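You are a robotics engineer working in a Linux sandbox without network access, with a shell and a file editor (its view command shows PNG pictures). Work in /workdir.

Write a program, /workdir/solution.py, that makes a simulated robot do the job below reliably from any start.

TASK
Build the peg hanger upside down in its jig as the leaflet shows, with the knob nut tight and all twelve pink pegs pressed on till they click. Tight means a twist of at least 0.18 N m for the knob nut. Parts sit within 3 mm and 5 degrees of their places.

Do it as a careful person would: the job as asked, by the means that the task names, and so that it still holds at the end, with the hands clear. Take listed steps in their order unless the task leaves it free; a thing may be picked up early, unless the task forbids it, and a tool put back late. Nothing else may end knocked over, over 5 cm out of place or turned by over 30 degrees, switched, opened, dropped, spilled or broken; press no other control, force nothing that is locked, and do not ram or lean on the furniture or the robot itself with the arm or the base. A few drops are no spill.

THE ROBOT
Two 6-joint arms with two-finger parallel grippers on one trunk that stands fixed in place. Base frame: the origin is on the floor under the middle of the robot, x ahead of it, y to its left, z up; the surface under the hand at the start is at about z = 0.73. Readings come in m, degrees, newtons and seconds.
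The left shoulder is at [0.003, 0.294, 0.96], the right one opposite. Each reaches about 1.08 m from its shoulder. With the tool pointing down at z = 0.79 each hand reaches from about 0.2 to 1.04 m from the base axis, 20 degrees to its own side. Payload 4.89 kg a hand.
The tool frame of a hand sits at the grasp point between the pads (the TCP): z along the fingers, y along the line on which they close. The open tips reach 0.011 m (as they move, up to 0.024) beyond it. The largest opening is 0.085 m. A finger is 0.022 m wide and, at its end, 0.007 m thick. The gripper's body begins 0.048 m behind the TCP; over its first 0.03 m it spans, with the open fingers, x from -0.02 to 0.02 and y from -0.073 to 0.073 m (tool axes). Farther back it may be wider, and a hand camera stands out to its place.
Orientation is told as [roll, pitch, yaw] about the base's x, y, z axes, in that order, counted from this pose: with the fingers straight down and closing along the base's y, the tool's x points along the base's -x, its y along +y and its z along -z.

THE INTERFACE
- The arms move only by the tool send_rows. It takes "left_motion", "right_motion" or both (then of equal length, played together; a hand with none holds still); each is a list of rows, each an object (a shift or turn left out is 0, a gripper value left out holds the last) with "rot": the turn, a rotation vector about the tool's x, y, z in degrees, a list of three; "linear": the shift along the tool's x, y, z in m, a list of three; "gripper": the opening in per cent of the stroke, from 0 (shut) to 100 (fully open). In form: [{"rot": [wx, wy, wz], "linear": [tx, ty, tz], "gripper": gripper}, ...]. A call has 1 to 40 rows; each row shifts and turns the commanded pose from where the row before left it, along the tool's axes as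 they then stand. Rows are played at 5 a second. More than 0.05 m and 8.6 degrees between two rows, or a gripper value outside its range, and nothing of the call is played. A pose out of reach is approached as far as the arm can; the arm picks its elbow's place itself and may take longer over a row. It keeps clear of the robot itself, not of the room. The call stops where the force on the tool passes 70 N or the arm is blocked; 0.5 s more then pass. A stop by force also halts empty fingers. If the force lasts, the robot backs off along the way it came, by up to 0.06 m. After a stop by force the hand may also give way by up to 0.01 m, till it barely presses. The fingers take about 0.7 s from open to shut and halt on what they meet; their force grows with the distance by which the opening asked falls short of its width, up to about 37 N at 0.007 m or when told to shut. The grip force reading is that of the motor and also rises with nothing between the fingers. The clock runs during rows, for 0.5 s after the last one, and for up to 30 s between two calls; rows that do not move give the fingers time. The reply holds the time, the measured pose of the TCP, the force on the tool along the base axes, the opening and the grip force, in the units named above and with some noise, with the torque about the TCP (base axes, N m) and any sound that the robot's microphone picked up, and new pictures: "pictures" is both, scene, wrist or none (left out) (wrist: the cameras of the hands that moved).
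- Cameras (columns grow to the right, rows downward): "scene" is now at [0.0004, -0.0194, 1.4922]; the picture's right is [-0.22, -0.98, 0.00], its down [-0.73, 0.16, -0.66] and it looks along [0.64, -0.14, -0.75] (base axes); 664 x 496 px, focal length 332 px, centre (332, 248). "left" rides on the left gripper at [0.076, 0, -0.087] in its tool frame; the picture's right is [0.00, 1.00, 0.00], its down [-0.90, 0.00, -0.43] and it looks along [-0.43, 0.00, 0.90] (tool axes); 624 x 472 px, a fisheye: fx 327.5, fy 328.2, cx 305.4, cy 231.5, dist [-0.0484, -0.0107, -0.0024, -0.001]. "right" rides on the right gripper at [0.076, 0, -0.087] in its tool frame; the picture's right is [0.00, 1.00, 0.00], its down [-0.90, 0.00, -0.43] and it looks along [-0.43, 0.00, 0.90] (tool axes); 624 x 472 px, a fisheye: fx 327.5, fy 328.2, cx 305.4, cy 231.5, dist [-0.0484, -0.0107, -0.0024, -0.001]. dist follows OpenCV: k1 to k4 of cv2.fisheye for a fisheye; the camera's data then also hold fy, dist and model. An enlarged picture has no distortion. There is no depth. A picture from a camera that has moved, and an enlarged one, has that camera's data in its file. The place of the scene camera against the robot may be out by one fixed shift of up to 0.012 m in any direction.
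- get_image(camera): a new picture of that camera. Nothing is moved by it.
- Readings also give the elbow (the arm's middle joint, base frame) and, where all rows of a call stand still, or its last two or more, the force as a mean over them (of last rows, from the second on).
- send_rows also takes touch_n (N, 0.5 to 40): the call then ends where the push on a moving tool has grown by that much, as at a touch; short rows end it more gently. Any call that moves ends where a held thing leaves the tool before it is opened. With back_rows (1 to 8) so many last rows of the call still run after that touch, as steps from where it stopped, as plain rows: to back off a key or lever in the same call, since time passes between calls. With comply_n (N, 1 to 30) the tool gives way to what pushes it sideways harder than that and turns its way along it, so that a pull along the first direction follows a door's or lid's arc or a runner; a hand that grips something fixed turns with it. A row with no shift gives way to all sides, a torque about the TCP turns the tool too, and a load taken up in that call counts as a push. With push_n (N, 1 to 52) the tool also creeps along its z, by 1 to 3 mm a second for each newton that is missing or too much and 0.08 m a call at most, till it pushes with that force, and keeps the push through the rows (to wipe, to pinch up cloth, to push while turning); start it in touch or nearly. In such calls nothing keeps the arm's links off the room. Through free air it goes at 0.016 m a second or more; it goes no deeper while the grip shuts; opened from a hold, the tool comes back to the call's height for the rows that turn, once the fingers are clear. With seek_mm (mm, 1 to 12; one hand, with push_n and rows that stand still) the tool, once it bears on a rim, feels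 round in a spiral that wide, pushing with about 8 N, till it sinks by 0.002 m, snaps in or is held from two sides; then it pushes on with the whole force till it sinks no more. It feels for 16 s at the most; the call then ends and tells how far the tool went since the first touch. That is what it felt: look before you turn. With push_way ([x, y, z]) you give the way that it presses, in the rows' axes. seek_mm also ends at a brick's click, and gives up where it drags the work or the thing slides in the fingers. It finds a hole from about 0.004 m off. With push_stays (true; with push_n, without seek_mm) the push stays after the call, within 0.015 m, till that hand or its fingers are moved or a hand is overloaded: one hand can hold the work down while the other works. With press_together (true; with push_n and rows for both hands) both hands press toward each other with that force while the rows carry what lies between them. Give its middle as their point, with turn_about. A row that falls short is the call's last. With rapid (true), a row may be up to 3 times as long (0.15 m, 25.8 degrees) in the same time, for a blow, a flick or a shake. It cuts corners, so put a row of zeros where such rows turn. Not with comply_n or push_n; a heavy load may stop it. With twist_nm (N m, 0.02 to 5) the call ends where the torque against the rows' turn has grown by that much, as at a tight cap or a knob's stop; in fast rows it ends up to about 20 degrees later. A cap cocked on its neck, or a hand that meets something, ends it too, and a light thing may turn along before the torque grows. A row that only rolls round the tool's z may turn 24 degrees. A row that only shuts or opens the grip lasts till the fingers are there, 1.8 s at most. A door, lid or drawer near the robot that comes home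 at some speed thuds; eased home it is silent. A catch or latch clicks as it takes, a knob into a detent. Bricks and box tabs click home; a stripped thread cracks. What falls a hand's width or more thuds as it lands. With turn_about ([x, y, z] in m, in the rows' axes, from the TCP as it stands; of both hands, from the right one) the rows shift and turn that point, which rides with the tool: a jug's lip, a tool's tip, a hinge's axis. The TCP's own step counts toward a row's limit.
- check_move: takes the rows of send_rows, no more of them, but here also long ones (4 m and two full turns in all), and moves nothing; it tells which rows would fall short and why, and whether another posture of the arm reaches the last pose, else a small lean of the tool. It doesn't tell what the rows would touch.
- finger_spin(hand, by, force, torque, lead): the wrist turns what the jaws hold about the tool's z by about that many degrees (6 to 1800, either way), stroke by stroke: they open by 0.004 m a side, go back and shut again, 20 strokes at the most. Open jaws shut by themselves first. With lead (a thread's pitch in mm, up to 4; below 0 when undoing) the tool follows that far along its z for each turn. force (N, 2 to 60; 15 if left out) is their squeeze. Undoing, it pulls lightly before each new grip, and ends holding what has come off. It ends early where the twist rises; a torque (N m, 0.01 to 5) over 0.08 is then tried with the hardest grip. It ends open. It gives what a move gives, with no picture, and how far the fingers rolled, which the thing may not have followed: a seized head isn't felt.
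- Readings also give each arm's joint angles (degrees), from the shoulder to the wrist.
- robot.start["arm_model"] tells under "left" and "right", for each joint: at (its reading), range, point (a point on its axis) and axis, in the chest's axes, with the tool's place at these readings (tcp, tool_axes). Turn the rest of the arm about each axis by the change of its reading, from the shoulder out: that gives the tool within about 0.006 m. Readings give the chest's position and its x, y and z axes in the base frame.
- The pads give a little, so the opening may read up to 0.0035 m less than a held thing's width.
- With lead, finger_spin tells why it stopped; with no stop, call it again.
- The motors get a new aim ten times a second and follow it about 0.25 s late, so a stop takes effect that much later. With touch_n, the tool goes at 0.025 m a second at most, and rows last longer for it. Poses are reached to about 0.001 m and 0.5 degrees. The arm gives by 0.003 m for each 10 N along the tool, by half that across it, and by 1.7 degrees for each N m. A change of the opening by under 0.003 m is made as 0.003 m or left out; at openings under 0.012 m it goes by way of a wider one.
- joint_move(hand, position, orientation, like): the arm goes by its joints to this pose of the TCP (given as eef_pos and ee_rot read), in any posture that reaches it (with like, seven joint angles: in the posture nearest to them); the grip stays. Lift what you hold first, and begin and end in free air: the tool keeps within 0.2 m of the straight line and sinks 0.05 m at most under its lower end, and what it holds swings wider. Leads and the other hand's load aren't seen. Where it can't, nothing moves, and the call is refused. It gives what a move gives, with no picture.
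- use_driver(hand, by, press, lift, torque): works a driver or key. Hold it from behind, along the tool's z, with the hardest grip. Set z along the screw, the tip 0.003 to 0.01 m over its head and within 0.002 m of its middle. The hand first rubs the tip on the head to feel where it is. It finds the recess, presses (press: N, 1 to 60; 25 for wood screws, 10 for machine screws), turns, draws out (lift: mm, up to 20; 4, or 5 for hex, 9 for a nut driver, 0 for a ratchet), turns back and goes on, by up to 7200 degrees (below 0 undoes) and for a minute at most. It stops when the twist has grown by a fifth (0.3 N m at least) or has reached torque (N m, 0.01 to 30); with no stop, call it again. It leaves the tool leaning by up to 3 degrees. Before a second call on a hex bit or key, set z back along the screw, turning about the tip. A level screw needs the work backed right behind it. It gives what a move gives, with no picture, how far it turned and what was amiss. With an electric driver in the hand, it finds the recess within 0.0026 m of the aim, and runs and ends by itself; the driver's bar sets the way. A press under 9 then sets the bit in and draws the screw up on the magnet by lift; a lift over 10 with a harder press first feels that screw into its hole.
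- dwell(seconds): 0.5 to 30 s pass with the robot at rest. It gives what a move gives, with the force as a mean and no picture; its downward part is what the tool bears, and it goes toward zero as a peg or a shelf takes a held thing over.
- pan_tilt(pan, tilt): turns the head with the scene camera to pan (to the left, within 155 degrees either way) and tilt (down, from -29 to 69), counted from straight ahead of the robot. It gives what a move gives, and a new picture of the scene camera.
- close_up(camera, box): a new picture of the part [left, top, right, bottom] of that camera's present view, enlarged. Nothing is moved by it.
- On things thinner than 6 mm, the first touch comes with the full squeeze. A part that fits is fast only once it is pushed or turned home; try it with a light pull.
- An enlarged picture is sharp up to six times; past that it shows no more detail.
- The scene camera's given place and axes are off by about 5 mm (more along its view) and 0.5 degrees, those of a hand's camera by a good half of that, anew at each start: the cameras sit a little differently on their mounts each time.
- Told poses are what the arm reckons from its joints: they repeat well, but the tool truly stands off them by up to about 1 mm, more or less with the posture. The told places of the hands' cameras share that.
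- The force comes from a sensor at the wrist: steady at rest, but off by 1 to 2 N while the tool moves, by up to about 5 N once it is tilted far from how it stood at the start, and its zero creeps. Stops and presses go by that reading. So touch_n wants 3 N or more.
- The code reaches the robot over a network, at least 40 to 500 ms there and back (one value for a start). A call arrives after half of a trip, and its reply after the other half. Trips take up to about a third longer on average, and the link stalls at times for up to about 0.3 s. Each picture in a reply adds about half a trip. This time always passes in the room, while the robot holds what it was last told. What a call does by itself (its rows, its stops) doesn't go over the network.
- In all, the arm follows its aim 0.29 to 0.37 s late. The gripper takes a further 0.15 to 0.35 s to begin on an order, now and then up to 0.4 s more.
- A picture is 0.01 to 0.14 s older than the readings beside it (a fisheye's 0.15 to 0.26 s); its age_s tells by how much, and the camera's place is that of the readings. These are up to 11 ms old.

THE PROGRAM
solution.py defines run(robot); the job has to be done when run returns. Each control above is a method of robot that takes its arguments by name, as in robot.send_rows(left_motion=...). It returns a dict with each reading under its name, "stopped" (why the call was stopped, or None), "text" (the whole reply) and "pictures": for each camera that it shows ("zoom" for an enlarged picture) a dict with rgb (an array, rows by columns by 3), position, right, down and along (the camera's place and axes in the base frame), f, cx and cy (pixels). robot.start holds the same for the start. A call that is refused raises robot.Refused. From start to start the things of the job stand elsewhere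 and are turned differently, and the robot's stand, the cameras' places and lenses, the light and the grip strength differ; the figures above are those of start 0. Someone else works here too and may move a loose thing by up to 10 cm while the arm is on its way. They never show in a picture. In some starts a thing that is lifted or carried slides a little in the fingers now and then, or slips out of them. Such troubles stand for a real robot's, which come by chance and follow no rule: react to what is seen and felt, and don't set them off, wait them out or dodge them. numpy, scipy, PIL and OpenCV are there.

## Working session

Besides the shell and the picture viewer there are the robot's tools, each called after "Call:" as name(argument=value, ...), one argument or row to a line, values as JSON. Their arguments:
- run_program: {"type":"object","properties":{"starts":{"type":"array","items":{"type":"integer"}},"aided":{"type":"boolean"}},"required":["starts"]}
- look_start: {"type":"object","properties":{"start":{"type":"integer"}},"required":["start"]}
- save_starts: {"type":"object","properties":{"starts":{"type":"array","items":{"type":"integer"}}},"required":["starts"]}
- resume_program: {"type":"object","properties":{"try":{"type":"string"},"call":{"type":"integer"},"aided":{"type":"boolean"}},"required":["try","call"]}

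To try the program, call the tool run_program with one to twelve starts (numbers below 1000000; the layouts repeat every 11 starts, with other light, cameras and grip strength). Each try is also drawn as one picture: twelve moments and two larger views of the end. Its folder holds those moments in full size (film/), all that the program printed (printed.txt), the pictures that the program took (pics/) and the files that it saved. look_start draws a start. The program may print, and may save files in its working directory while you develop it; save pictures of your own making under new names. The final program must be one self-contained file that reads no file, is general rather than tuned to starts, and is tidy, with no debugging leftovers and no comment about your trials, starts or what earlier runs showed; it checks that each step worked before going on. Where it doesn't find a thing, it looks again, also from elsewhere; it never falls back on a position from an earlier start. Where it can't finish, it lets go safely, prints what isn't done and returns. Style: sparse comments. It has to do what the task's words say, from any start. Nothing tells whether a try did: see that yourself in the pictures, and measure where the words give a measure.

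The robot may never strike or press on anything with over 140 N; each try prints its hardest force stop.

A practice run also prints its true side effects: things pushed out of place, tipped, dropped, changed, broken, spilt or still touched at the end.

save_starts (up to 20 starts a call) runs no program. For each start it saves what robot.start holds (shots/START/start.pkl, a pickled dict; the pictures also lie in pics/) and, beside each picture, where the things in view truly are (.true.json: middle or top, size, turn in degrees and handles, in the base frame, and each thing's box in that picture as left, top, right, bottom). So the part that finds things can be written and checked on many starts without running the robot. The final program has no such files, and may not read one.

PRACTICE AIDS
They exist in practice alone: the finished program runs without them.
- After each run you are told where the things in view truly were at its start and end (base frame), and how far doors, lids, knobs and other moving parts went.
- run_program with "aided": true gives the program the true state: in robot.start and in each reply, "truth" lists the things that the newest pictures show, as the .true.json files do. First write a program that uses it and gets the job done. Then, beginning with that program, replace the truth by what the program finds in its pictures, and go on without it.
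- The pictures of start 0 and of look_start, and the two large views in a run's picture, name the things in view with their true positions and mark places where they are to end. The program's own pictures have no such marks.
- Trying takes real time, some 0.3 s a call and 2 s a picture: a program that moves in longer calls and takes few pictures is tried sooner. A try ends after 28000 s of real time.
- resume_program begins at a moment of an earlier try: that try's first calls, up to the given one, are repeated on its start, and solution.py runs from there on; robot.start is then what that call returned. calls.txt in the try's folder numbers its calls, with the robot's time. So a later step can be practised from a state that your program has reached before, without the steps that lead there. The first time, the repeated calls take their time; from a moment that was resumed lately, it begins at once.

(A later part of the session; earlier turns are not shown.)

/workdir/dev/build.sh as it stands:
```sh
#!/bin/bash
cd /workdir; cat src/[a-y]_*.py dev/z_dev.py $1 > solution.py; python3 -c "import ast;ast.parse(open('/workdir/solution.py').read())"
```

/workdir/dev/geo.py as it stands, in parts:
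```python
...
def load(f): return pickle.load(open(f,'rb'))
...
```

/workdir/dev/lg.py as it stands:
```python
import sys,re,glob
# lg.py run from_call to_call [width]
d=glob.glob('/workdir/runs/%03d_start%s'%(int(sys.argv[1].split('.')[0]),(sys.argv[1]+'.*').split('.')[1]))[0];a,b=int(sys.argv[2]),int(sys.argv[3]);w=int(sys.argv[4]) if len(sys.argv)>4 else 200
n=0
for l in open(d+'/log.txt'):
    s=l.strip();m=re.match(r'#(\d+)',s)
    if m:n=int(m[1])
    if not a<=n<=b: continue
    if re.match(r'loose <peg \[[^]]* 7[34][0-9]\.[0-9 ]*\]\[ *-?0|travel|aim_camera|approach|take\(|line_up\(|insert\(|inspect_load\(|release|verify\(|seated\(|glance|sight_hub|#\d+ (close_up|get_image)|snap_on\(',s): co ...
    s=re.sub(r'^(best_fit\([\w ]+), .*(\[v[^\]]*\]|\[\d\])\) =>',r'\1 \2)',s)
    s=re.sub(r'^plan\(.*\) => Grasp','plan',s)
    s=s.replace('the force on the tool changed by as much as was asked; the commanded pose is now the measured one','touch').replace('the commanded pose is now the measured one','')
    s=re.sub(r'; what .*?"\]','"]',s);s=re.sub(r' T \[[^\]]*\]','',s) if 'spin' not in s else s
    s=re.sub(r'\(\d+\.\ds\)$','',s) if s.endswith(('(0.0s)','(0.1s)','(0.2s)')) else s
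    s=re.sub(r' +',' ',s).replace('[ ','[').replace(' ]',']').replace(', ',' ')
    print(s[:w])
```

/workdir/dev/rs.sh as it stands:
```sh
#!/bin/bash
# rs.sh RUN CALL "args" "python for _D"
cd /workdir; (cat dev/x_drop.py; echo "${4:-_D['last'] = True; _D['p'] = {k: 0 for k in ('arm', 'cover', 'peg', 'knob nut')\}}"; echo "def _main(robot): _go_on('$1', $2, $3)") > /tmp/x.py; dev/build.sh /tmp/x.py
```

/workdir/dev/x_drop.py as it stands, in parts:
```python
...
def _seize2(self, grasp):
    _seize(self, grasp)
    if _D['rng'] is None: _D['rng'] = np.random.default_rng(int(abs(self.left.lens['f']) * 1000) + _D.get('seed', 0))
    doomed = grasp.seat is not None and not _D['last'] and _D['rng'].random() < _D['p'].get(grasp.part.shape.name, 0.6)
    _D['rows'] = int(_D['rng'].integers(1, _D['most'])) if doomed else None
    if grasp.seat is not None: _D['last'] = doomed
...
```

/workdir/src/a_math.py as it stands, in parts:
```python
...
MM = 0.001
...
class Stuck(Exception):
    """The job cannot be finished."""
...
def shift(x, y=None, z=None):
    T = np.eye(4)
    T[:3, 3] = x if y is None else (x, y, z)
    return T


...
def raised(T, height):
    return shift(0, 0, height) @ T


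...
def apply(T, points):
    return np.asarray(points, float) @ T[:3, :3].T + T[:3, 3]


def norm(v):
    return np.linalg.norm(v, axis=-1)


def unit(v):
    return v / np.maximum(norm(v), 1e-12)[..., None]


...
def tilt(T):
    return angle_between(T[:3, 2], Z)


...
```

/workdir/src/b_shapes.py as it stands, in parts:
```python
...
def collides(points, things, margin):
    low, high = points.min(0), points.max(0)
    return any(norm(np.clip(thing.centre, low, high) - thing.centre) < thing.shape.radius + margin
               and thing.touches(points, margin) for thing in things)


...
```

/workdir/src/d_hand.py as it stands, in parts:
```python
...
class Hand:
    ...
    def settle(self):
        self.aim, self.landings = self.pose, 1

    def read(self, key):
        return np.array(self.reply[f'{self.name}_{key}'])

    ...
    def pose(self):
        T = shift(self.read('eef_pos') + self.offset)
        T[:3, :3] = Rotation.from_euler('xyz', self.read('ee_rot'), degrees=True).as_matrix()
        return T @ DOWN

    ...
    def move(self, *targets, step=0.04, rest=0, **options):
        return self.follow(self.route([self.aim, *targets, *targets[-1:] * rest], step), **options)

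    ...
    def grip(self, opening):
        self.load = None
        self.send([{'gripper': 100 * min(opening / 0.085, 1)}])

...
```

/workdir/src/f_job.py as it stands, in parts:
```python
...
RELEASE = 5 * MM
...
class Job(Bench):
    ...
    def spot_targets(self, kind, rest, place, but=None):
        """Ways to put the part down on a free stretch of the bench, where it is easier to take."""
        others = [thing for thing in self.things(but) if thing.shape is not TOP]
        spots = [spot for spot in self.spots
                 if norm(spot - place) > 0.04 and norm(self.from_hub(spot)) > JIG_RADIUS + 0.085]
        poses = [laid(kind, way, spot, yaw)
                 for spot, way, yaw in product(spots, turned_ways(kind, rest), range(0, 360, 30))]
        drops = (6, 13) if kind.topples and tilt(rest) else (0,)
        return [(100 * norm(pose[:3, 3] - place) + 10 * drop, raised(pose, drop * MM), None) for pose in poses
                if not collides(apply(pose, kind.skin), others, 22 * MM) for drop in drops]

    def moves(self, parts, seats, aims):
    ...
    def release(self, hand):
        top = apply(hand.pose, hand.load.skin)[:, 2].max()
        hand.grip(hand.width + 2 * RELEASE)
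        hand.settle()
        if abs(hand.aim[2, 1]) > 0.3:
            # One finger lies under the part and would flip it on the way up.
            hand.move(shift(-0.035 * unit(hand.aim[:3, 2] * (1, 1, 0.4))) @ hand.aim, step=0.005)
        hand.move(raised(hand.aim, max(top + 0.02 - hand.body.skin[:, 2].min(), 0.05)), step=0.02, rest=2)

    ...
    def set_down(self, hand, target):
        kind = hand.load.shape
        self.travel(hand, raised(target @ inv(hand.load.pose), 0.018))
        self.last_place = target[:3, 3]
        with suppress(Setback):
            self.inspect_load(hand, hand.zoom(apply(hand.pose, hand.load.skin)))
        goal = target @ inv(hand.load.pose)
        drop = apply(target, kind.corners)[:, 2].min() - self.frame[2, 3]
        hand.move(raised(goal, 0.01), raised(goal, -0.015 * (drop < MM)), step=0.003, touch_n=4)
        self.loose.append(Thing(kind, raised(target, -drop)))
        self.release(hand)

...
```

```bash
cd /workdir; python3 dev/lg.py 20 180 513 230 | grep -E "^(plan|PRINT|!|loose|study =>|set_down|drag|off|search|survey|straighten|load)" | awk '!s[$0]++' | cut -c1-220 | head -90
```

```text
! travel Setback('INJECTED drop of peg at [502. -307. 911.]')
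! line_up Setback('INJECTED drop of peg at [502. -307. 911.]')
! insert Setback('INJECTED drop of peg at [502. -307. 911.]')
! fit_part Setback('INJECTED drop of peg at [502. -307. 911.]')
PRINT Trying again: INJECTED drop of peg at [502. -307. 911.].
survey([502.5 -306.7 729.4])
loose <peg [539.5 -287.6 737.2][90.7 -4.9 83.6]>
study => 0.9239 (1.1s)
! plan Setback('no way was found to take the peg')
plan(right <peg [570.7 -343.5 739.][-0. -0. 87.2]> tool [570.6 -343.5 781.5][0. 0. -92.8] lean 0 open 0.030000000000000002 aside [0. 0. 22.] -> seat [520.1 -52. 821.4][0. 0. -90.1]) 
plan(right <peg [569.7 -343.3 738.9][-0.1 0.1 89.7]> tool [569.6 -343.2 781.4][0.1 0. -90.3] lean 0 open 0.030000000000000002 aside [0. 0. 22.] -> seat [520.1 -52. 821.4][0. 0. 89.9]) 
load <peg [-0.2 0.1 42.7][-180. -0.3 -0.]> moved [0.2 -0.1 -0.2][0. 0.1 0.] TRUE err [-0.1 0.3 -0.9] tilt 0/0.2
off [0.3 -0.7 0.1][0.1 -0. 0.4] TRUE err [-0.2 0.3 -0.5] tilt 0/0.1
study => 0.9208 (1.2s)
plan(right <peg [640.4 -342.8 738.3][-0. 0. 94.5]> tool [640.4 -342.8 780.8][0. 0. -85.5] lean 0 open 0.030000000000000002 aside [0. 0. 22.] -> seat [443.9 -95.6 821.4][0. 0. -29.9]) 
plan(right <peg [639.6 -343.5 738.2][0. 0. 89.7]> tool [639.7 -343.5 780.7][-0. 0. -90.3] lean 0 open 0.030000000000000002 aside [0. 0. 22.] -> seat [443.9 -95.6 821.4][0. 0. 150.1]) 
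load <peg [0. 0. 42.3][-179.9 0.6 0.]> moved [0.3 -0. 0.4][0.1 -0.6 -0.]
off [-0.4 0. 0.1][0.3 0.4 0.5]
study => 0.9125 (1.2s)
plan(right <peg [500. -389.3 738.4][-0. 0. -90.1]> tool [500. -389.3 780.9][-0. 0. -90.1] lean 0 open 0.030000000000000002 aside [0. 0. 22.] -> seat [596.9 -95.7 821.4][0. 0. 29.9]) 
plan(right <peg [500. -389.2 738.6][-0. 0.1 -90.1]> tool [500. -389.2 781.1][-0. 0. -90.1] lean 0 open 0.030000000000000002 aside [0. 0. 22.] -> seat [596.9 -95.7 821.4][0. 0. 29.9]) 
! travel Setback('INJECTED drop of peg at [507. -370. 885.]')
! line_up Setback('INJECTED drop of peg at [507. -370. 885.]')
! insert Setback('INJECTED drop of peg at [507. -370. 885.]')
! fit_part Setback('INJECTED drop of peg at [507. -370. 885.]')
PRINT Trying again: INJECTED drop of peg at [507. -370. 885.].
survey([506.6 -369.8 729.4])
loose <peg [539.8 -288. 736.4][90.6 0.1 83.6]>
loose <peg [416.6 -366.9 737.][91.5 4.6 10.]>
study => 0.9085 (1.1s)
study => 0.9133 (1.0s)
plan(right <peg [416.4 -366.7 736.8][90.9 0.2 10.]> tool [420.6 -390.3 755.5][-0.2 0. -80.] lean 0 open 0.034 aside [0. 0. 22.] -> spot [419.2 108.9 736.4][90. 0. -150.]) 
plan(right <peg [416.6 -366.6 736.6][91. 0.2 10.]> tool [420.8 -390.2 755.2][-0.2 0. -80.] lean 0 open 0.034 aside [0. 0. 22.] -> spot [388.2 108.9 736.4][90. 0. 150.]) 
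set_down(right [388.2 108.9 736.4][90. 0. 150.])
load <peg [23.6 0.1 19.][-88.5 0. 90.1]> moved [0.1 -0.4 0.][0.4 -0.1 0.] TRUE err [0.2 -0.1 -1.3] tilt 90/90.5
study => 0.9319 (1.2s)
plan(right <peg [539.7 -287.8 736.8][90.8 -0.5 83.8]> tool [588.7 -295.8 768.4][0. -30. 113.8] lean 30 open 0 aside [120. -3.2 9.] -> spot [659.7 -291. 736.8][90.8 -0.5 83.8]) (0.3s)
! approach Setback('no way was found to take the peg')
! fit_part Setback('no way was found to take the peg')
PRINT Trying again: no way was found to take the peg.
survey([708.5 -299.5 729.4])
loose <peg [539.8 -287.8 736.4][91. -0.4 83.7]>
loose <peg [388.2 108.9 736.4][90. 0. 150.]>
study => 0.933 (1.1s)
study => 0.8942 (1.1s)
plan(left <peg [388.3 109.3 736.9][91. 0.5 149.9]> tool [402.7 134.1 754.4][-0.7 46. 59.5] lean 46 open 0.034 aside [0. 0. 22.] -> spot [537.3 233.8 729.4][0. 0. 150.]) 
plan(left <peg [388.2 108.5 736.9][90.9 0.4 149.9]> tool [402.6 133.3 754.4][-0.6 46. 59.4] lean 46 open 0.034 aside [0. 0. 22.] -> spot [537.3 233.8 729.4][0. 0. 150.]) 
set_down(left [537.3 233.8 729.4][0. 0. 150.])
load <peg [6.2 -0. 34.9][-138.1 0.1 90.1]> moved [-0.1 -2. -0.][-3. -0.2 -0.] TRUE err [0. 0.1 -0.7] tilt 0/2.9
study => 0.9274 (1.1s)
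plan(right <peg [570.1 -389.1 737.8][0. -0. 92.5]> tool [570.1 -389.1 780.3][-0. 0. -87.5] lean 0 open 0.030000000000000002 aside [0. 0. 22.] -> seat [596.9 -95.7 821.4][0. 0. -150.1]) 
plan(right <peg [569.6 -389.6 738.2][0. -0.2 89.3]> tool [569.6 -389.7 780.7][-0. 0. -90.7] lean 0 open 0.030000000000000002 aside [0. 0. 22.] -> seat [596.9 -95.7 821.4][0. 0. -150.1]) 
load <peg [0.9 0.1 42.3][-179.8 0.1 -0.]> moved [0.4 -0.1 0.2][0.2 -0. 0.] TRUE err [0.5 -0.1 -1.9] tilt 0/0.0
off [-0.7 -0.5 0.][0. -0. 0.3] TRUE err [-0.5 -0.5 -0.6] tilt 0/0.1
plan(right <peg [640.1 -388.9 739.5][-0. 0. 91.9]> tool [640.1 -388.9 782.][0. 0. -88.1] lean 0 open 0.030000000000000002 aside [0. 0. 22.] -> seat [444.6 -183.7 821.4][0. 0. -150.1]) 
plan(right <peg [639.9 -389.1 739.4][0. 0. 90.2]> tool [639.9 -389. 781.9][-0. 0. -89.8] lean 0 open 0.030000000000000002 aside [0. 0. 22.] -> seat [444.6 -183.7 821.4][0. 0. 29.9]) 
! travel Setback('INJECTED drop of peg at [639. -389. 886.]')
! line_up Setback('INJECTED drop of peg at [639. -389. 886.]')
! insert Setback('INJECTED drop of peg at [639. -389. 886.]')
! fit_part Setback('INJECTED drop of peg at [639. -389. 886.]')
PRINT Trying again: INJECTED drop of peg at [639. -389. 886.].
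survey([639.2 -389.2 729.4])
loose <peg [539.6 -287.7 736.3][90.9 -0.2 83.8]>
loose <peg [537.3 233.8 729.4][0. 0. 150.]>
study => 0.9261 (1.1s)
plan(right <peg [539.5 -287.6 736.2][91.1 -0.1 83.9]> tool [588.4 -295.5 767.7][0. -30. 113.8] lean 30 open 0 aside [120. -3.3 9.] -> spot [659.4 -290.9 736.2][91.1 -0.1 83.9]) (0.4s)
plan(right <peg [539. -287.5 735.7][91.2 -0.1 84.]> tool [587.9 -295.3 767.3][0. -30. 113.6] lean 30 open 0 aside [119.9 -3.6 9.] -> spot [658.9 -291.1 735.7][91.2 -0.1 84.]) (0.4s)
drag(Grasp(right <peg [539. -287.5 735.7][91.2 -0.1 84.]> tool [587.9 -295.3 767.3][0. -30. 113.6] lean 30 open 0 aside [119.9 -3.6 9.] -> spot [658.9 -291.1 735.7][91.2 -0.1 84.]))
study => 0.7505 (1.0s)
study => 0.8008 (1.0s)
plan(right <peg [639.9 -389.1 738.3][0. 0. 84.8]> tool [639.9 -389.1 780.8][-0. 0. -95.2] lean 0 open 0.030000000000000002 aside [0. 0. 22.] -> seat [444.6 -183.7 821.4][0. 0. -150.1]) 
plan(right <peg [639.6 -389.2 738.5][0. 0. 86.]> tool [639.6 -389.2 781.][-0. 0. -94.] lean 0 open 0.030000000000000002 aside [0. 0. 22.] -> seat [444.6 -183.7 821.4][0. 0. 29.9]) 
load <peg [-0.3 0.2 41.7][179.9 -0.7 -0.]> moved [-0. -0.2 0.5][-0.1 0.4 0.]
off [0.1 -0.2 0.2][-0. -0.2 0.5]
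study => 0.8761 (1.2s)
plan(right <peg [658.9 -292.5 736.5][90.9 -4.7 83.9]> tool [682.7 -295.6 756.2][4.7 0. -6.1] lean 5 open 0.034 aside [0. 0. 22.] -> spot [446.1 -452.2 736.4][90. 0. -150.]) 
plan(right <peg [658.9 -292.4 736.4][91. -4.6 83.8]> tool [682.7 -295.5 755.9][4.6 0. -6.2] lean 5 open 0.034 aside [0. 0. 22.] -> spot [446.1 -452.2 736.4][90. 0. -150.]) (0.3s)
set_down(right [446.1 -452.2 736.4][90. 0. -150.])
load <peg [23.6 -0.1 20.1][-89.8 0.2 90.]> moved [1. -0.2 -0.][-0.8 -0. 0.2] TRUE err [-0.4 -0.3 -0.6] tilt 89/89.1
study => 0.9024 (1.1s)
plan(right <peg [445.8 -452.3 736.9][91.5 0.1 -150.]> tool [431.4 -427.5 753.7][0.1 -46. -60.1] lean 46 open 0.034 aside [0. 0. 22.] -> spot [403.7 135.7 729.4][0. 0. 60.]) 
plan(right <peg [446.3 -453.2 736.3][91.4 0. -150.1]> tool [432. -428.4 753.3][0.1 -46. -60.1] lean 46 open 0.034 aside [0. 0. 22.] -> spot [403.7 135.7 729.4][0. 0. -120.]) 
set_down(right [403.7 135.7 729.4][0. 0. -120.])
load <peg [-7. 0.2 35.1][-135.9 0.3 -89.8]> moved [-0.2 -1. -1.7][-0.9 -0.3 0.1] TRUE err [-1.7 0.4 -2.8] tilt 1/0.9
plan(right <peg [500.1 -435.3 738.5][0. 0. 94.5]> tool [500.1 -435.3 781.][-0. 0. -85.5] lean 0 open 0.030000000000000002 aside [0. 0. 22.] -> seat [596.2 -184.1 821.4][0. 0. 150.3]) 
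plan(right <peg [500.2 -434.9 738.5][-0.1 0.1 -169.4]> tool [500.1 -435. 781.][0.1 0. 10.6] lean 0 open 0.02 aside [0. 0. 22.] -> seat [596.2 -184.1 821.4][0. 0. 150.3]) 
plan(right <peg [500.3 -434.5 738.5][-0. 0.1 -167.9]> tool [500.3 -434.5 781.][0. 0. 12.1] lean 0 open 0.02 aside [0. 0. 22.] -> seat [596.2 -184.1 821.4][0. 0. 150.3]) 
! travel Setback('INJECTED drop of peg at [583. -220. 886.]')
! line_up Setback('INJECTED drop of peg at [583. -220. 886.]')
! insert Setback('INJECTED drop of peg at [583. -220. 886.]')
```

View /workdir/runs/020_start9/film.png

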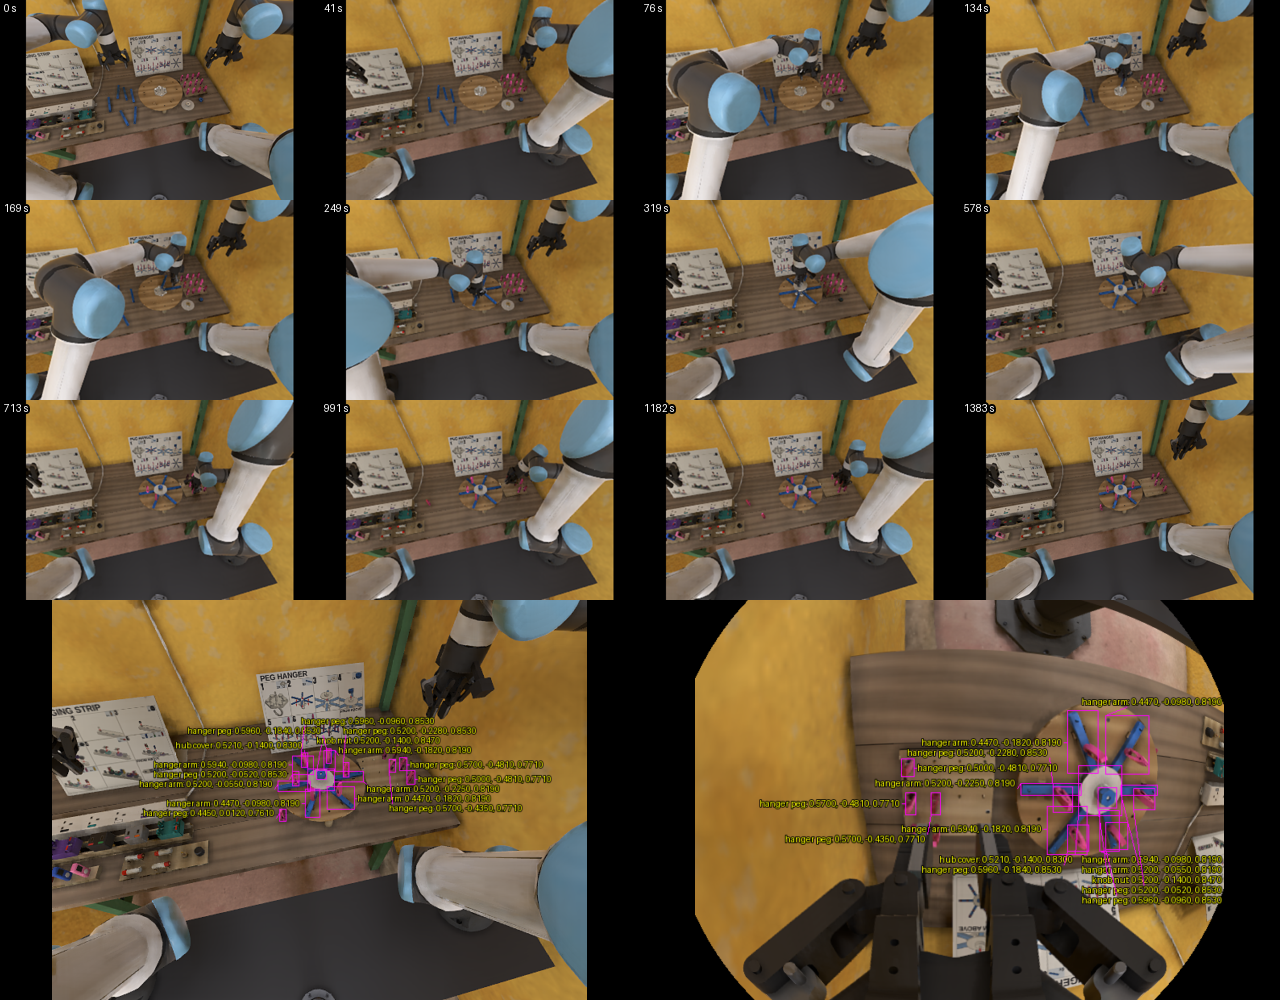

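```bash
cd /workdir && python3 dev/lg.py 20 426 500 200 | grep -vE "^#[0-9]+ . [0-9]+ t|^choose|^seize|^!|^survey|^let_go|^recover" | head -70; python3 dev/lg.py 20 277 281 220
```

```text
fit_part([<peg [520.2 -228.1 821.4][0. 0. -89.9]> <peg [596.3 -183.9 821.4][0. 0. -29.9]>])
plan(right <peg [500.1 -435.3 738.5][0. 0. 94.5]> tool [500.1 -435.3 781.][-0. 0. -85.5] lean 0 open 0.030000000000000002 aside [0. 0. 22.] -> seat [596.2 -184.1 821.4][0. 0. 150.3]) 
best_fit(peg [v429]) [0.851 [500.2 -434.9 738.5][-0.1 0.1 -169.4]] 
plan(right <peg [500.2 -434.9 738.5][-0.1 0.1 -169.4]> tool [500.1 -435. 781.][0.1 0. 10.6] lean 0 open 0.02 aside [0. 0. 22.] -> seat [596.2 -184.1 821.4][0. 0. 150.3]) 
best_fit(peg [v431]) [0.9114 [500.3 -434.5 738.5][-0. 0.1 -167.9]] 
plan(right <peg [500.3 -434.5 738.5][-0. 0.1 -167.9]> tool [500.3 -434.5 781.][0. 0. 12.1] lean 0 open 0.02 aside [0. 0. 22.] -> seat [596.2 -184.1 821.4][0. 0. 150.3]) 
#433 r 7 {'touch_n': 6} t 1192.2 [0.5005 -0.4344 0.7806] [0.0 0.0 12.3] F [0.8 0.1 -0.3] w 0.0196 0.0
PRINT Trying again: INJECTED drop of peg at [583. -220. 886.].
find_standing([v440 v442 v444] [582.9 -220.1 729.4])
find_lying([v440 v442 v444] peg [582.9 -220.1 729.4])
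best_fit(peg [v440 v442 v444]) [0.9041 [572.3 -255.8 816.7][144.9 88.6 169.8]] (0.8s)
best_fit(peg [v440 v442 v444]) [0.3949 [587.5 -247.2 809.3][-0.2 0. 24.5]] (0.3s)
best_fit(peg [v440 v442 v444]) [0.4409 [821.6 -234.7 749.7][108.8 -3.5 98.]] (2.1s)
best_fit(peg [v440 v442 v444]) [0.3632 [836.1 -233. 729.3][-0.1 -0.1 -173.9]] (0.7s)
best_fit(peg [v440 v442 v444]) [0.3709 [830.9 -255.9 735.2][48. 71.3 30.7]] (2.1s)
best_fit(peg [v440 v442 v444]) [0.3109 [833.7 -262.2 729.4][-0.1 0.1 4.4]] (0.7s)
best_fit(peg [v440 v442 v444]) [0.4189 [873.9 -223.4 740.5][76.6 0.3 -77.6]] (2.1s)
best_fit(peg [v440 v442 v444]) [0.3652 [836. -233. 729.3][0.1 0.1 6.5]] (0.7s)
best_fit(peg [v440 v442 v444]) [0.4075 [824.6 -209. 745.8][117.2 -5.8 109.3]] (2.0s)
best_fit(peg [v440 v442 v444]) [0.3103 [851.6 -195.8 729.][0.2 0.1 8.6]] (0.6s)
best_fit(peg [v440 v442 v444]) [0.3163 [813.5 -245.4 737.7][37.8 78.6 14.]] (2.0s)
best_fit(peg [v440 v442 v444]) [0.2797 [801.8 -243.1 729.][0. -0. 149.8]] (0.6s)
best_fit(peg [v440 v442 v444]) [0.3753 [834.8 -230.8 733.1][-9.9 -14.8 175.6]] (2.0s)
best_fit(peg [v440 v442 v444]) [0.3616 [836.2 -233.2 729.3][0.1 0.2 5.2]] (0.7s)
loose <peg [537.3 233.8 729.4][0. 0. 150.]>
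loose <peg [403.7 135.7 729.4][0. 0. -120.]>
loose <peg [572.3 -255.8 816.7][144.9 88.6 169.8]>
fit_part([<peg [520.2 -228.1 821.4][0. 0. -89.9]> <peg [596.3 -183.9 821.4][0. 0. -29.9]>])
study(<peg [572.3 -255.8 816.7][144.9 88.6 169.8]>)
best_fit(peg [v446 v448 v450]) [0.9479 [572. -256.1 817.8][148.9 88.7 174.1]] (0.7s)
best_fit(peg [v446 v448 v450]) [0.3317 [605.3 -240.1 808.2][-0. -0.1 21.9]] 
study => 0.9479 (1.2s)
plan(right <peg [572. -256.1 817.8][148.9 88.7 174.1]> tool [608.8 -238.9 833.9][0.9 46. 25.9] lean 46 open 0.030000000000000002 aside [0. 0. 22.] -> spot [430.6 -425.4 729.4][0. 0. -60.]) 
best_fit(peg [v452]) [0.935 [571.3 -256.1 818.][148.2 88.8 173.3]] 
plan(right <peg [571.3 -256.1 818.][148.2 88.8 173.3]> tool [608.2 -238.9 834.][0.9 46. 25.8] lean 46 open 0.030000000000000002 aside [0. 0. 22.] -> spot [430.6 -425.4 729.4][0. 0. -60.]) 
#454 r 8 {'touch_n': 6} t 1252.7 [0.6085 -0.2392 0.8344] [0.7 46.1 25.8] F [2.9 0.1 0.1] w 0.0299 0.0
set_down(right [430.6 -425.4 729.4][0. 0. -60.])
best_fit(peg [v458]) [0.924 [430.8 -426.6 747.2][-0.1 -2.9 -59.8]] 
load <peg [15.4 0.1 42.5][-179.9 -42. 179.9]> moved [1.5 0.2 -0.3][0. -2.9 0.1] TRUE err [0. -0.3 -0.9] tilt 0/2.9
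#459 r 12 {'touch_n': 4} t 1265.3 [0.4219 -0.4106 0.7713] [-0.2 -42.1 -60.1] F [0.1 0.9 -0.1] w 0.012 40.8 STOP ["stopped in row 9 (right hand): the force on the tool changed by as much as was asked; 
fit_part([<peg [520.2 -228.1 821.4][0. 0. -89.9]> <peg [596.3 -183.9 821.4][0. 0. -29.9]>])
plan(right <peg [430.6 -425.4 729.4][0. 0. -60.]> tool [430.6 -425.4 771.9][0. 0. -60.] lean 0 open 0.030000000000000002 aside [0. 0. 22.] -> seat [596.2 -184.1 821.4][0. 0. -29.7]) 
best_fit(peg [v463]) [0.9465 [428.9 -424. 729.4][-0.1 -0.2 -60.1]] 
plan(right <peg [428.9 -424. 729.4][-0.1 -0.2 -60.1]> tool [428.9 -423.9 771.9][-0.1 0. -60.1] lean 0 open 0.030000000000000002 aside [0. 0. 22.] -> seat [596.2 -184.1 821.4][0. 0. -29.7]) 
#465 r 7 {'touch_n': 6} t 1277.9 [0.4291 -0.4234 0.7721] [0.0 -0.1 -60.2] F [0.6 1.0 0.0] w 0.0297 0.0
best_fit(peg [v469]) [0.8142 [595.3 -183.1 843.7][0.1 0.5 -29.6]] 
load <peg [-0.1 0. 42.6][-180. -0.2 180.]> moved [-0.3 0. 0.][0. 0.3 0.] TRUE err [-0.5 -0.3 -0.3] tilt 0/0.6
line_up => [595.7 -184.2 864.][-180. 0.2 150.3] (0.3s)
#471 r 10 {'touch_n': 5} t 1290.2 [0.5958 -0.1841 0.8692] [0.3 -0.2 -29.6] F [0.6 -0.1 -0.8] w 0.012 41.0 STOP ["stopped in row 9 (right hand): the force on the tool changed by as much as was asked; t
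#472 r 12 {'push_n': 32 'push_way': [0.0 -0.01 1.0]} t 1293.6 [0.5958 -0.1837 0.8637] [0.3 -0.3 -29.6] F [-2.89 -2.23 25.73] w 0.012 40.5 ['heard: snap'] {'heard': 'snap'}
snap_on => True 
examine(right <peg [596.3 -183.9 821.4][0. 0. -29.9]>)
best_fit(peg [v475]) [0.9373 [596. -183.8 821.5][-0. 0.1 -29.3]] (0.3s)
examine => [596. -183.8 821.5][-0. 0.1 -29.3] (0.4s)
off [-0.3 0.1 0.1][-0. 0.1 0.5] TRUE err [0. 0.2 -0.5] tilt 0/0.1
fit_part([<peg [520.2 -228.1 821.4][0. 0. -89.9]>])
plan(left <peg [403.7 135.7 729.4][0. 0. -120.]> tool [403.7 135.7 771.9][0. 0. 60.] lean 0 open 0.030000000000000002 aside [0. 0. 22.] -> seat [520. -227.9 821.4][0. 0. 89.8]) 
park(right)
best_fit(peg [v478]) [0.9326 [405.8 134.4 729.4][0. 0. -119.9]] 
plan(left <peg [405.8 134.4 729.4][0. 0. -119.9]> tool [405.8 134.4 771.9][-0. 0. 60.1] lean 0 open 0.030000000000000002 aside [0. 0. 22.] -> seat [520. -227.9 821.4][0. 0. -90.2]) 
#480 l 8 {'touch_n': 6} t 1313.5 [0.4063 0.1338 0.7725] [-0.1 -0.1 59.9] F [-0.7 0.4 1.1] w 0.0304 0.0
PRINT Trying again: INJECTED drop of peg at [451. -11. 923.].
find_standing([v487 v489 v491] [451.3 -11.1 729.4])
best_fit(peg [v487 v489 v491]) [0.8602 [445.1 11.4 729.4][0. -0. 67.7]] (0.3s)
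loose <peg [537.3 233.8 729.4][0. 0. 150.]>
loose <peg [445.1 11.4 729.4][0. -0. 67.7]>
fit_part([<peg [520.2 -228.1 821.4][0. 0. -89.9]>])
plan(left <peg [537.3 233.8 729.4][0. 0. 150.]> tool [537.3 233.8 771.9][0. 0. -30.] lean 0 open 0.030000000000000002 aside [0. 0. 22.] -> seat [520. -227.9 821.4][0. 0. 89.8]) 
best_fit(peg [v493]) [0.9226 [535.8 233.2 729.4][0. 0.1 149.8]] 
plan(left <peg [535.8 233.2 729.4][0. 0.1 149.8]> tool [535.8 233.3 771.9][-0. 0. -30.2] lean 0 open 0.030000000000000002 aside [0. 0. 22.] -> seat [520. -227.9 821.4][0. 0. 89.8]) 
#278 r 9 t 804.1 [0.6805 -0.3106 0.8435] [34.6 -19.8 89.4] F [2.25 -0.94 0.21] w 0.0265 0.1
best_fit(peg [v275 v277 v279]) [0.9319 [539.7 -287.8 736.8][90.8 -0.5 83.8]] (0.7s)
best_fit(peg [v275 v277 v279]) [0.3265 [563.2 -290.3 729.6][-0.1 -0.1 -4.]] 
study => 0.9319 (1.2s)
plan(right <peg [539.7 -287.8 736.8][90.8 -0.5 83.8]> tool [588.7 -295.8 768.4][0. -30. 113.8] lean 30 open 0 aside [120. -3.2 9.] -> spot [659.7 -291. 736.8][90.8 -0.5 83.8]) (0.3s)
choose => Grasp(right <peg [539.7 -287.8 736.8][90.8 -0.5 83.8]> tool [588.7 -295.8 768.4][0. -30. 113.8] lean 30 open 0 aside [120. -3.2 9.] -> spot [659.7 -291. 736.8][90.8 -0.5 83.8]) (1.5s)
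#280 r 10 t 809.2 [0.7085 -0.2996 0.8168] [0.0 -29.9 113.5] F [0.46 -1.27 -0.21] w 0.0 29.0
best_fit(peg [v281]) [0.9075 [539.8 -287.8 736.4][91. -0.4 83.7]] 
! plan Setback('no way was found to take the peg')
! approach Setback('no way was found to take the peg')
! fit_part Setback('no way was found to take the peg')
PRINT Trying again: no way was found to take the peg.
recover([6])
let_go(right)
```

```bash
cd /workdir && cat dev/ed.py && python3 - <<'E'
p='/workdir/src/f_job.py';s=open(p).read()
def sub(a,b):
    global s
    assert s.count(a)==1,(s.count(a),a); s=s.replace(a,b)
sub('''        top = apply(hand.pose, hand.load.skin)[:, 2].max()
        hand.grip(hand.width + 2 * RELEASE)
        hand.settle()
        if abs(hand.aim[2, 1]) > 0.3:
            # One finger lies under the part and would flip it on the way up.
            hand.move(shift(-0.035 * unit(hand.aim[:3, 2] * (1, 1, 0.4))) @ hand.aim, step=0.005)
''','''        top, finger_below = apply(hand.pose, hand.load.skin)[:, 2].max(), abs(hand.aim[2, 1]) > 0.3
        hand.grip(hand.width + (0.8 if finger_below else 2) * RELEASE)
        hand.settle()
        if finger_below:
            hand.move(shift(-0.035 * unit(hand.aim[:3, 2] * (1, 1, 0.25))) @ hand.aim, step=0.003)
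''')
sub('''raised(goal, -0.015 * (drop < MM)), step''','''raised(goal, -0.015 - drop), step''')
sub('''        drops = (6, 13) if kind.topples and tilt(rest) else (0,)
        return [(100 * norm(pose[:3, 3] - place) + 10 * drop, raised(pose, drop * MM), None) for pose in poses
                if not collides(apply(pose, kind.skin), others, 22 * MM) for drop in drops]
''','''        drops = (6, 13) if kind.topples and tilt(rest) else (0,)
        return [(100 * norm(pose[:3, 3] - place) + 10 * drop, raised(pose, drop * MM), None) for pose in poses
                if not collides(apply(pose, kind.skin), others, 22 * MM) for drop in drops]
''')
open(p,'w').write(s)
E
ls runs/017_start11/job*.pkl | sed 's/.*job//;s/.pkl//' | tr '\n' ' '
cat >> dev/z_dev.py <<'E'
def _limit(n):
    f = Job.fit_part; count = [0]
    def g(self, seats):
        count[0] += 1
        if count[0] > n: raise Stuck('dev limit')
        return f(self, seats)
    Job.fit_part = g
E
dev/rs.sh 017_start11 156 "False, 0" "_limit(3); _D.update(last=True, p={'arm':0,'cover':0,'knob nut':0,'peg':0})"
```

```text
def sub(p,*pairs):
    p='/workdir/'+p;s=open(p).read()
    for a,b in pairs:
        assert s.count(a)==1,(p,a,s.count(a))
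        s=s.replace(a,b)
    open(p,'w').write(s)
def between(p,a,b,new):
    p='/workdir/'+p;s=open(p).read();i=s.index(a);j=s.index(b,i) if b else len(s);open(p,'w').write(s[:i]+new+s[j:])
041 054 067 080 093 111 117 136 148 156 163 180 197 214 231 248 265 278 284 302 319 336 353 370 387 404 421 
```

Call:
resume_program(
  try="017_start11",
  call=156,
  aided=true,
)

```text
start 11: the program ran to its end; ended at 454 s after 51 calls; force stops 0; side effects: none; picture: runs/021_start11/film.png
truly, at the start (base frame, m): hanger arm middle [0.394, 0.041, 0.739], turned -21.0 degrees; hanger arm middle [0.423, 0.141, 0.739], turned -8.0 degrees; hanger arm middle [0.435, 0.232, 0.739], turned 15.0 degrees; hanger arm middle [0.573, 0.032, 0.739], turned 8.0 degrees; hanger arm middle [0.686, 0.133, 0.739], turned 23.0 degrees; hanger arm middle [0.641, 0.224, 0.739], turned 19.0 degrees; hub cover middle [0.371, -0.33, 0.738], turned -73.0 degrees; knob nut middle [0.374, -0.518, 0.738], turned -118.0 degrees; hanger peg middle [0.5, -0.343, 0.771], turned -90.0 degrees; hanger peg middle [0.5, -0.389, 0.771], turned -90.0 degrees; hanger peg middle [0.5, -0.435, 0.771], turned -90.0 degrees; hanger peg middle [0.5, -0.481, 0.771], turned -90.0 degrees; hanger peg middle [0.57, -0.343, 0.771], turned -90.0 degrees; hanger peg middle [0.57, -0.389, 0.771], turned -90.0 degrees; hanger peg middle [0.57, -0.435, 0.771], turned -90.0 degrees; hanger peg middle [0.57, -0.481, 0.771], turned -90.0 degrees
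truly, at the end (base frame, m): hanger arm middle [0.594, -0.182, 0.819], turned -30.0 degrees; hanger arm middle [0.52, -0.225, 0.819], turned -90.0 degrees; hanger arm middle [0.594, -0.098, 0.819], turned 30.0 degrees; hanger arm middle [0.52, -0.054, 0.819], turned 90.0 degrees; hanger arm middle [0.446, -0.183, 0.819], turned -150.0 degrees; hanger arm middle [0.447, -0.098, 0.819], turned 150.0 degrees; hub cover middle [0.371, -0.33, 0.738], turned -73.0 degrees; knob nut middle [0.374, -0.518, 0.738], turned -118.0 degrees; hanger peg middle [0.5, -0.343, 0.771], turned -90.0 degrees; hanger peg middle [0.5, -0.389, 0.771], turned -90.0 degrees; hanger peg middle [0.5, -0.435, 0.771], turned -90.0 degrees; hanger peg middle [0.5, -0.481, 0.771], turned -90.0 degrees; hanger peg middle [0.57, -0.343, 0.771], turned -90.0 degrees; hanger peg middle [0.57, -0.389, 0.771], turned -90.0 degrees; hanger peg middle [0.57, -0.435, 0.771], turned -90.0 degrees; hanger peg middle [0.57, -0.481, 0.771], turned -90.0 degrees
[207 454s] end, cpu 9
```

```bash
cd /workdir; python3 dev/lg.py 21 162 195 190 | grep -vE "^choose|^seize|^survey|^let_go|^recover" | head -50
```

```text
find_lying([v158 v160 v162] arm [652.8 36.8 729.5])
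best_fit(arm [v158 v160 v162]) [0.8971 [545.5 -26.6 817.5][92.4 -0.7 76.6]] (1.8s)
best_fit(arm [v158 v160 v162]) [0.6828 [549.8 -29.1 809.5][0. -0.1 -103.7]] (0.4s)
loose <cover [371.7 -330. 730.9][-0.6 -0.4 -176.5]>
loose <knob nut [374.3 -517.4 729.2][0. -0.2 -178.3]>
loose <arm [545.5 -26.6 817.5][92.4 -0.7 76.6]>
search => [<arm [545.5 -26.6 817.5][92.4 -0.7 76.6]>] (2.6s)
study(<arm [545.5 -26.6 817.5][92.4 -0.7 76.6]>)
#163 l 9 t 375.4 [0.6209 -0.0941 0.9214] [-20.3 7.2 -93.2] F [-0.8 0.69 0.23] w 0.0 26.1
#165 l 7 t 377.8 [0.5741 -0.019 0.9381] [-3.8 -9.4 -92.7] F [-0.16 0.09 -0.63] w 0.0 26.5
#167 l 7 t 380.2 [0.4908 -0.0543 0.9318] [15.9 -3.3 -90.7] F [1.13 -0.16 -0.66] w 0.0 26.4
best_fit(arm [v164 v166 v168]) [0.9126 [545.7 -27.1 817.3][88.8 0. 76.6]] (1.6s)
best_fit(arm [v164 v166 v168]) [0.5818 [551.2 -29.5 809.6][0. -0.2 76.7]] (0.3s)
study => 0.9126 (2.1s)
plan(left <arm [545.7 -27.1 817.3][88.8 0. 76.6]> tool [547.5 -43. 844.][1.2 0. -103.4] lean 1 open 0.030000000000000002 aside [0. 0. 22.] -> spot [680.4 129.9 739.8][40. 0. 120.]) 
#169 l 8 t 385.4 [0.5478 -0.0432 0.9061] [1.1 0.1 -103.5] F [0.21 -0.03 -0.07] w 0.03 0.0
best_fit(arm [v170]) [0.9143 [546. -27.2 817.6][88.8 0. 76.7]] 
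plan(left <arm [546. -27.2 817.6][88.8 0. 76.7]> tool [547.9 -43.1 844.2][1.2 0. -103.3] lean 1 open 0.030000000000000002 aside [0. 0. 22.] -> spot [680.4 129.9 739.8][40. 0. 120.]) 
#171 l 1 t 386.8 [0.5477 -0.043 0.8962] [1.1 0.1 -103.5] F [0.1 0.4 0.1] w 0.03 0.0
#172 l 7 {'touch_n': 6} t 389.8 [0.5476 -0.0433 0.8443] [1.1 0.1 -103.0] F [-0.1 -0.1 0.2] w 0.03 0.0
#173 l 1 t 391.4 [0.5476 -0.0433 0.8443] [1.1 0.1 -103.0] F [0.03 0.03 0.2] w 0.012 33.0
#174 l 3 t 392.7 [0.5479 -0.0429 0.8665] [1.1 0.1 -103.0] F [-0.3 0.2 -1.0] w 0.012 32.6
set_down(left [680.4 129.9 739.8][40. 0. 120.])
#175 l 18 t 397.1 [0.673 0.1086 0.779] [50.0 0.0 -59.9] F [3.37 -1.07 -1.04] w 0.012 32.6
best_fit(arm [v176]) [0.9219 [680.4 130.2 757.1][40.1 -0.9 121.2]] 
load <arm [15. -5.9 27.1][-89.9 1.5 -0.1]> moved [-0.1 -0.5 0.1][0.1 0.1 1.6] TRUE err [0.4 0.1 -0.] tilt 41/40.1
#177 l 14 {'touch_n': 4} t 400.3 [0.672 0.1086 0.7573] [50.2 -0.8 -60.9] F [3.3 -1.6 0.3] w 0.012 32.8 STOP ["stopped in row 11 (left hand): the force on the tool changed by as much as was a
#178 l 1 t 401.7 [0.672 0.1086 0.7572] [50.2 -0.8 -60.9] F [3.4 -1.03 -0.54] w 0.016 0.0
#179 l 12 t 404.9 [0.6417 0.0916 0.7643] [50.3 -0.8 -60.9] F [3.5 -0.6 -1.1] w 0.016 0.0
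#180 l 5 t 406.7 [0.6422 0.0926 0.8145] [50.2 -0.8 -60.9] F [3.18 -1.2 -1.41] w 0.016 0.1
fit_part([<arm [520.2 -55. 809.5][0. 0. 90.]>])
study(<arm [680.4 129.9 733.8][40. 0. 120.]>)
#181 l 26 t 412.7 [0.6499 0.0701 0.89] [-11.0 0.2 177.2] F [0.13 0.13 0.34] w 0.016 0.0
#183 l 11 t 415.9 [0.6677 0.168 0.8607] [8.3 -8.4 -151.8] F [-0.6 0.12 -1.05] w 0.016 0.1
#185 l 8 t 418.5 [0.5852 0.1487 0.8408] [20.7 11.1 -145.4] F [0.77 -0.58 -1.27] w 0.016 0.1
best_fit(arm [v182 v184 v186]) [0.9356 [677.6 128.6 729.1][0.3 -0. 118.1]] (1.5s)
best_fit(arm [v182 v184 v186]) [0.9358 [677.6 128.6 729.1][0.1 -0. 118.1]] (0.3s)
study => 0.9358 (2.0s)
plan(left <arm [677.6 128.6 729.1][0.1 -0. 118.1]> tool [677.6 128.6 754.9][-0.1 0. -61.9] lean 0 open 0.034 aside [0. 0. 22.] -> seat [520.2 -55. 809.5][0. 0. 90.]) 
#187 l 18 t 425.2 [0.6772 0.1286 0.8173] [-0.3 -0.2 -61.9] F [0.23 0.22 -0.27] w 0.034 0.1
best_fit(arm [v188]) [0.9326 [677.5 128.5 729.4][0.1 -0.2 118.]] 
plan(left <arm [677.5 128.5 729.4][0.1 -0.2 118.]> tool [677.5 128.6 755.][-0.1 0. -62.] lean 0 open 0.034 aside [0. 0. 22.] -> seat [520.2 -55. 809.5][0. 0. 90.]) 
#189 l 1 t 426.6 [0.6773 0.1285 0.8072] [-0.3 -0.2 -61.9] F [0.1 0.0 0.2] w 0.034 0.1
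#190 l 8 {'touch_n': 6} t 429.6 [0.6773 0.1285 0.7553] [-0.3 -0.2 -61.9] F [-0.1 -0.1 0.2] w 0.034 0.0
#191 l 1 t 431.2 [0.6773 0.1285 0.7553] [-0.3 -0.2 -61.9] F [-0.04 -0.06 0.2] w 0.016 31.9
#192 l 3 t 432.5 [0.6771 0.1287 0.7771] [-0.3 -0.2 -61.9] F [-0.1 0.3 -1.1] w 0.016 33.0
#193 l 13 t 435.9 [0.5199 -0.0544 0.8627] [-0.1 -0.6 -90.2] F [-0.05 0.12 -0.55] w 0.016 32.3
best_fit(arm [v194]) [0.9049 [520. -55.2 835.8][0.1 0.9 89.8]] (0.3s)
load <arm [-0.6 -0.1 26.9][-180. -0.3 0.]> moved [-0.7 0.1 -1.][0. 0.6 -0.] TRUE err [0. -0.1 -1.2] tilt 0/0.9
line_up => [520.3 -54.5 836.4][180. -0.3 90.] (0.4s)
```

```bash
cd /workdir && sed -i "s/integers(1, _D\['most'\])/integers(_D.get('least', 1), _D['most'])/" dev/x_drop.py && dev/rs.sh 019_start9 126 "False, 2" "_limit(12); _D.update(last=False, least=4, most=7, seed=1, p={'arm':0,'cover':1,'knob nut':1,'peg':0})"
cat > dev/ev.sh <<'E'
#!/bin/bash
# ev.sh RUN from to : events only
python3 /workdir/dev/lg.py $1 ${2:-0} ${3:-9999} 230 | grep -E "^(plan|PRINT|! plan|loose|study =>|drag|off|search|straighten|Traceback|[A-Za-z]*Error)" | awk '!s[$0]++' | sed -E 's/ tool \[[^]]*\]\[[^]]*\]//; s/open [0-9.]+ //' | cut -c1-${4:-170}
E
chmod +x dev/ev.sh
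```

```text
(no output)
```

Call:
resume_program(
  try="019_start9",
  call=126,
  aided=true,
)

```text
start 9: the program ran to its end; ended at 485 s after 72 calls; force stops 0; side effects: none; picture: runs/022_start9/film.png
truly, at the start (base frame, m): hanger arm middle [0.411, 0.06, 0.739], turned -9.0 degrees; hanger arm middle [0.404, 0.135, 0.739], turned 21.0 degrees; hanger arm middle [0.537, 0.234, 0.739], turned 6.0 degrees; hanger arm middle [0.581, 0.065, 0.739], turned 5.0 degrees; hanger arm middle [0.611, 0.117, 0.739], turned 7.0 degrees; hanger arm middle [0.641, 0.169, 0.739], turned -5.0 degrees; hub cover middle [0.412, -0.319, 0.738], turned -92.0 degrees; knob nut middle [0.43, -0.425, 0.738], turned -67.0 degrees; hanger peg middle [0.5, -0.343, 0.771], turned -90.0 degrees; hanger peg middle [0.5, -0.389, 0.771], turned -90.0 degrees; hanger peg middle [0.5, -0.435, 0.771], turned -90.0 degrees; hanger peg middle [0.5, -0.481, 0.771], turned -90.0 degrees; hanger peg middle [0.57, -0.343, 0.771], turned -90.0 degrees; hanger peg middle [0.57, -0.389, 0.771], turned -90.0 degrees; hanger peg middle [0.57, -0.435, 0.771], turned -90.0 degrees; hanger peg middle [0.57, -0.481, 0.771], turned -90.0 degrees
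truly, at the end (base frame, m): hanger arm middle [0.594, -0.182, 0.819], turned -30.0 degrees; hanger arm middle [0.594, -0.098, 0.819], turned 30.0 degrees; hanger arm middle [0.447, -0.098, 0.819], turned 150.0 degrees; hanger arm middle [0.52, -0.055, 0.819], turned 90.0 degrees; hanger arm middle [0.521, -0.225, 0.819], turned -90.0 degrees; hanger arm middle [0.447, -0.183, 0.819], turned -150.0 degrees; hub cover middle [0.52, -0.14, 0.83], turned -82.0 degrees; knob nut middle [0.521, -0.139, 0.847], turned 60.0 degrees; hanger peg middle [0.5, -0.343, 0.771], turned -90.0 degrees; hanger peg middle [0.5, -0.389, 0.771], turned -90.0 degrees; hanger peg middle [0.5, -0.435, 0.771], turned -90.0 degrees; hanger peg middle [0.5, -0.481, 0.771], turned -90.0 degrees; hanger peg middle [0.57, -0.343, 0.771], turned -90.0 degrees; hanger peg middle [0.57, -0.389, 0.771], turned -90.0 degrees; hanger peg middle [0.57, -0.435, 0.771], turned -90.0 degrees; hanger peg middle [0.57, -0.481, 0.771], turned -90.0 degrees
[135 319s] Trying again: INJECTED drop of cover at [ 430. -289.  896.].
[165 407s] Trying again: INJECTED drop of knob nut at [ 441. -389.  894.].
[198 485s] end, cpu 34
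```

```bash
cd /workdir; dev/ev.sh 22 | head -60
```

```text
plan(right <cover [412.7 -319.3 730.2][-0.7 -0.1 -153.9]> lean 1 aside [0. 0. 22.] -> seat [520. -140.1 821.4][0. 0. -119.9]) 
plan(right <cover [412.2 -318.8 729.9][-0.1 0.2 -154.8]> lean 0 aside [0. 0. 22.] -> seat [520. -140.1 821.4][0. 0. -119.9]) 
PRINT Trying again: INJECTED drop of cover at [430. -289. 896.].
loose <knob nut [430.5 -425.4 729.2][-0.1 -0.2 170.9]>
loose <cover [413.9 -320. 730.3][-0.1 -0.3 -167.]>
plan(right <cover [413.9 -320. 730.3][-0.1 -0.3 -167.]> lean 0 aside [0. 0. 22.] -> seat [520. -140.1 821.4][0. 0. -89.9]) 
plan(right <cover [413.6 -320.1 729.7][0. 0.2 -165.8]> lean 0 aside [0. 0. 22.] -> seat [520. -140.1 821.4][0. 0. -149.9]) 
off [-0.1 0.5 0.2][-0.1 -0.3 0.1] TRUE err [-0.4 0.3 0.1] tilt 0/0.3
off [-0. 0.2 0.4][-0.1 -0.2 0.5] TRUE err [-0.2 0.1 0.3] tilt 0/0.3
plan(right <knob nut [430.5 -425.4 729.2][-0.1 -0.2 170.9]> lean 0 aside [0. 0. 22.] -> seat [520. -140.1 845.9][0. 0. -119.9]) 
plan(right <knob nut [429.7 -424.8 729.9][-0.1 -0.2 173.2]> lean 0 aside [0. 0. 22.] -> seat [520. -140.1 845.9][0. 0. -149.9]) 
PRINT Trying again: INJECTED drop of knob nut at [441. -389. 894.].
loose <knob nut [398. -500.7 743.8][-179.1 -3.1 15.2]>
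study => 0.866 (3.1s)
plan(right <knob nut [398.4 -500.4 726.1][-0.1 -0. -45.4]> lean 10 aside [0. 0. 22.] -> seat [520. -140.1 845.9][0. 0. 120.1]) 
plan(right <knob nut [397.7 -499.8 726.1][-0.1 -0.1 -45.1]> lean 10 aside [0. 0. 22.] -> seat [520. -140.1 845.9][0. 0. 0.1]) 
off [0.4 0.1 -0.3][-1.5 0.3 29.6] TRUE err [-0.8 -0.6 6.5] tilt 180/1.5
off [0.6 0.1 -2.3][-1.1 -0.8 28.9] TRUE err [-0.7 -0.7 4.5] tilt 180/1.3
PRINT end cpu 34
```

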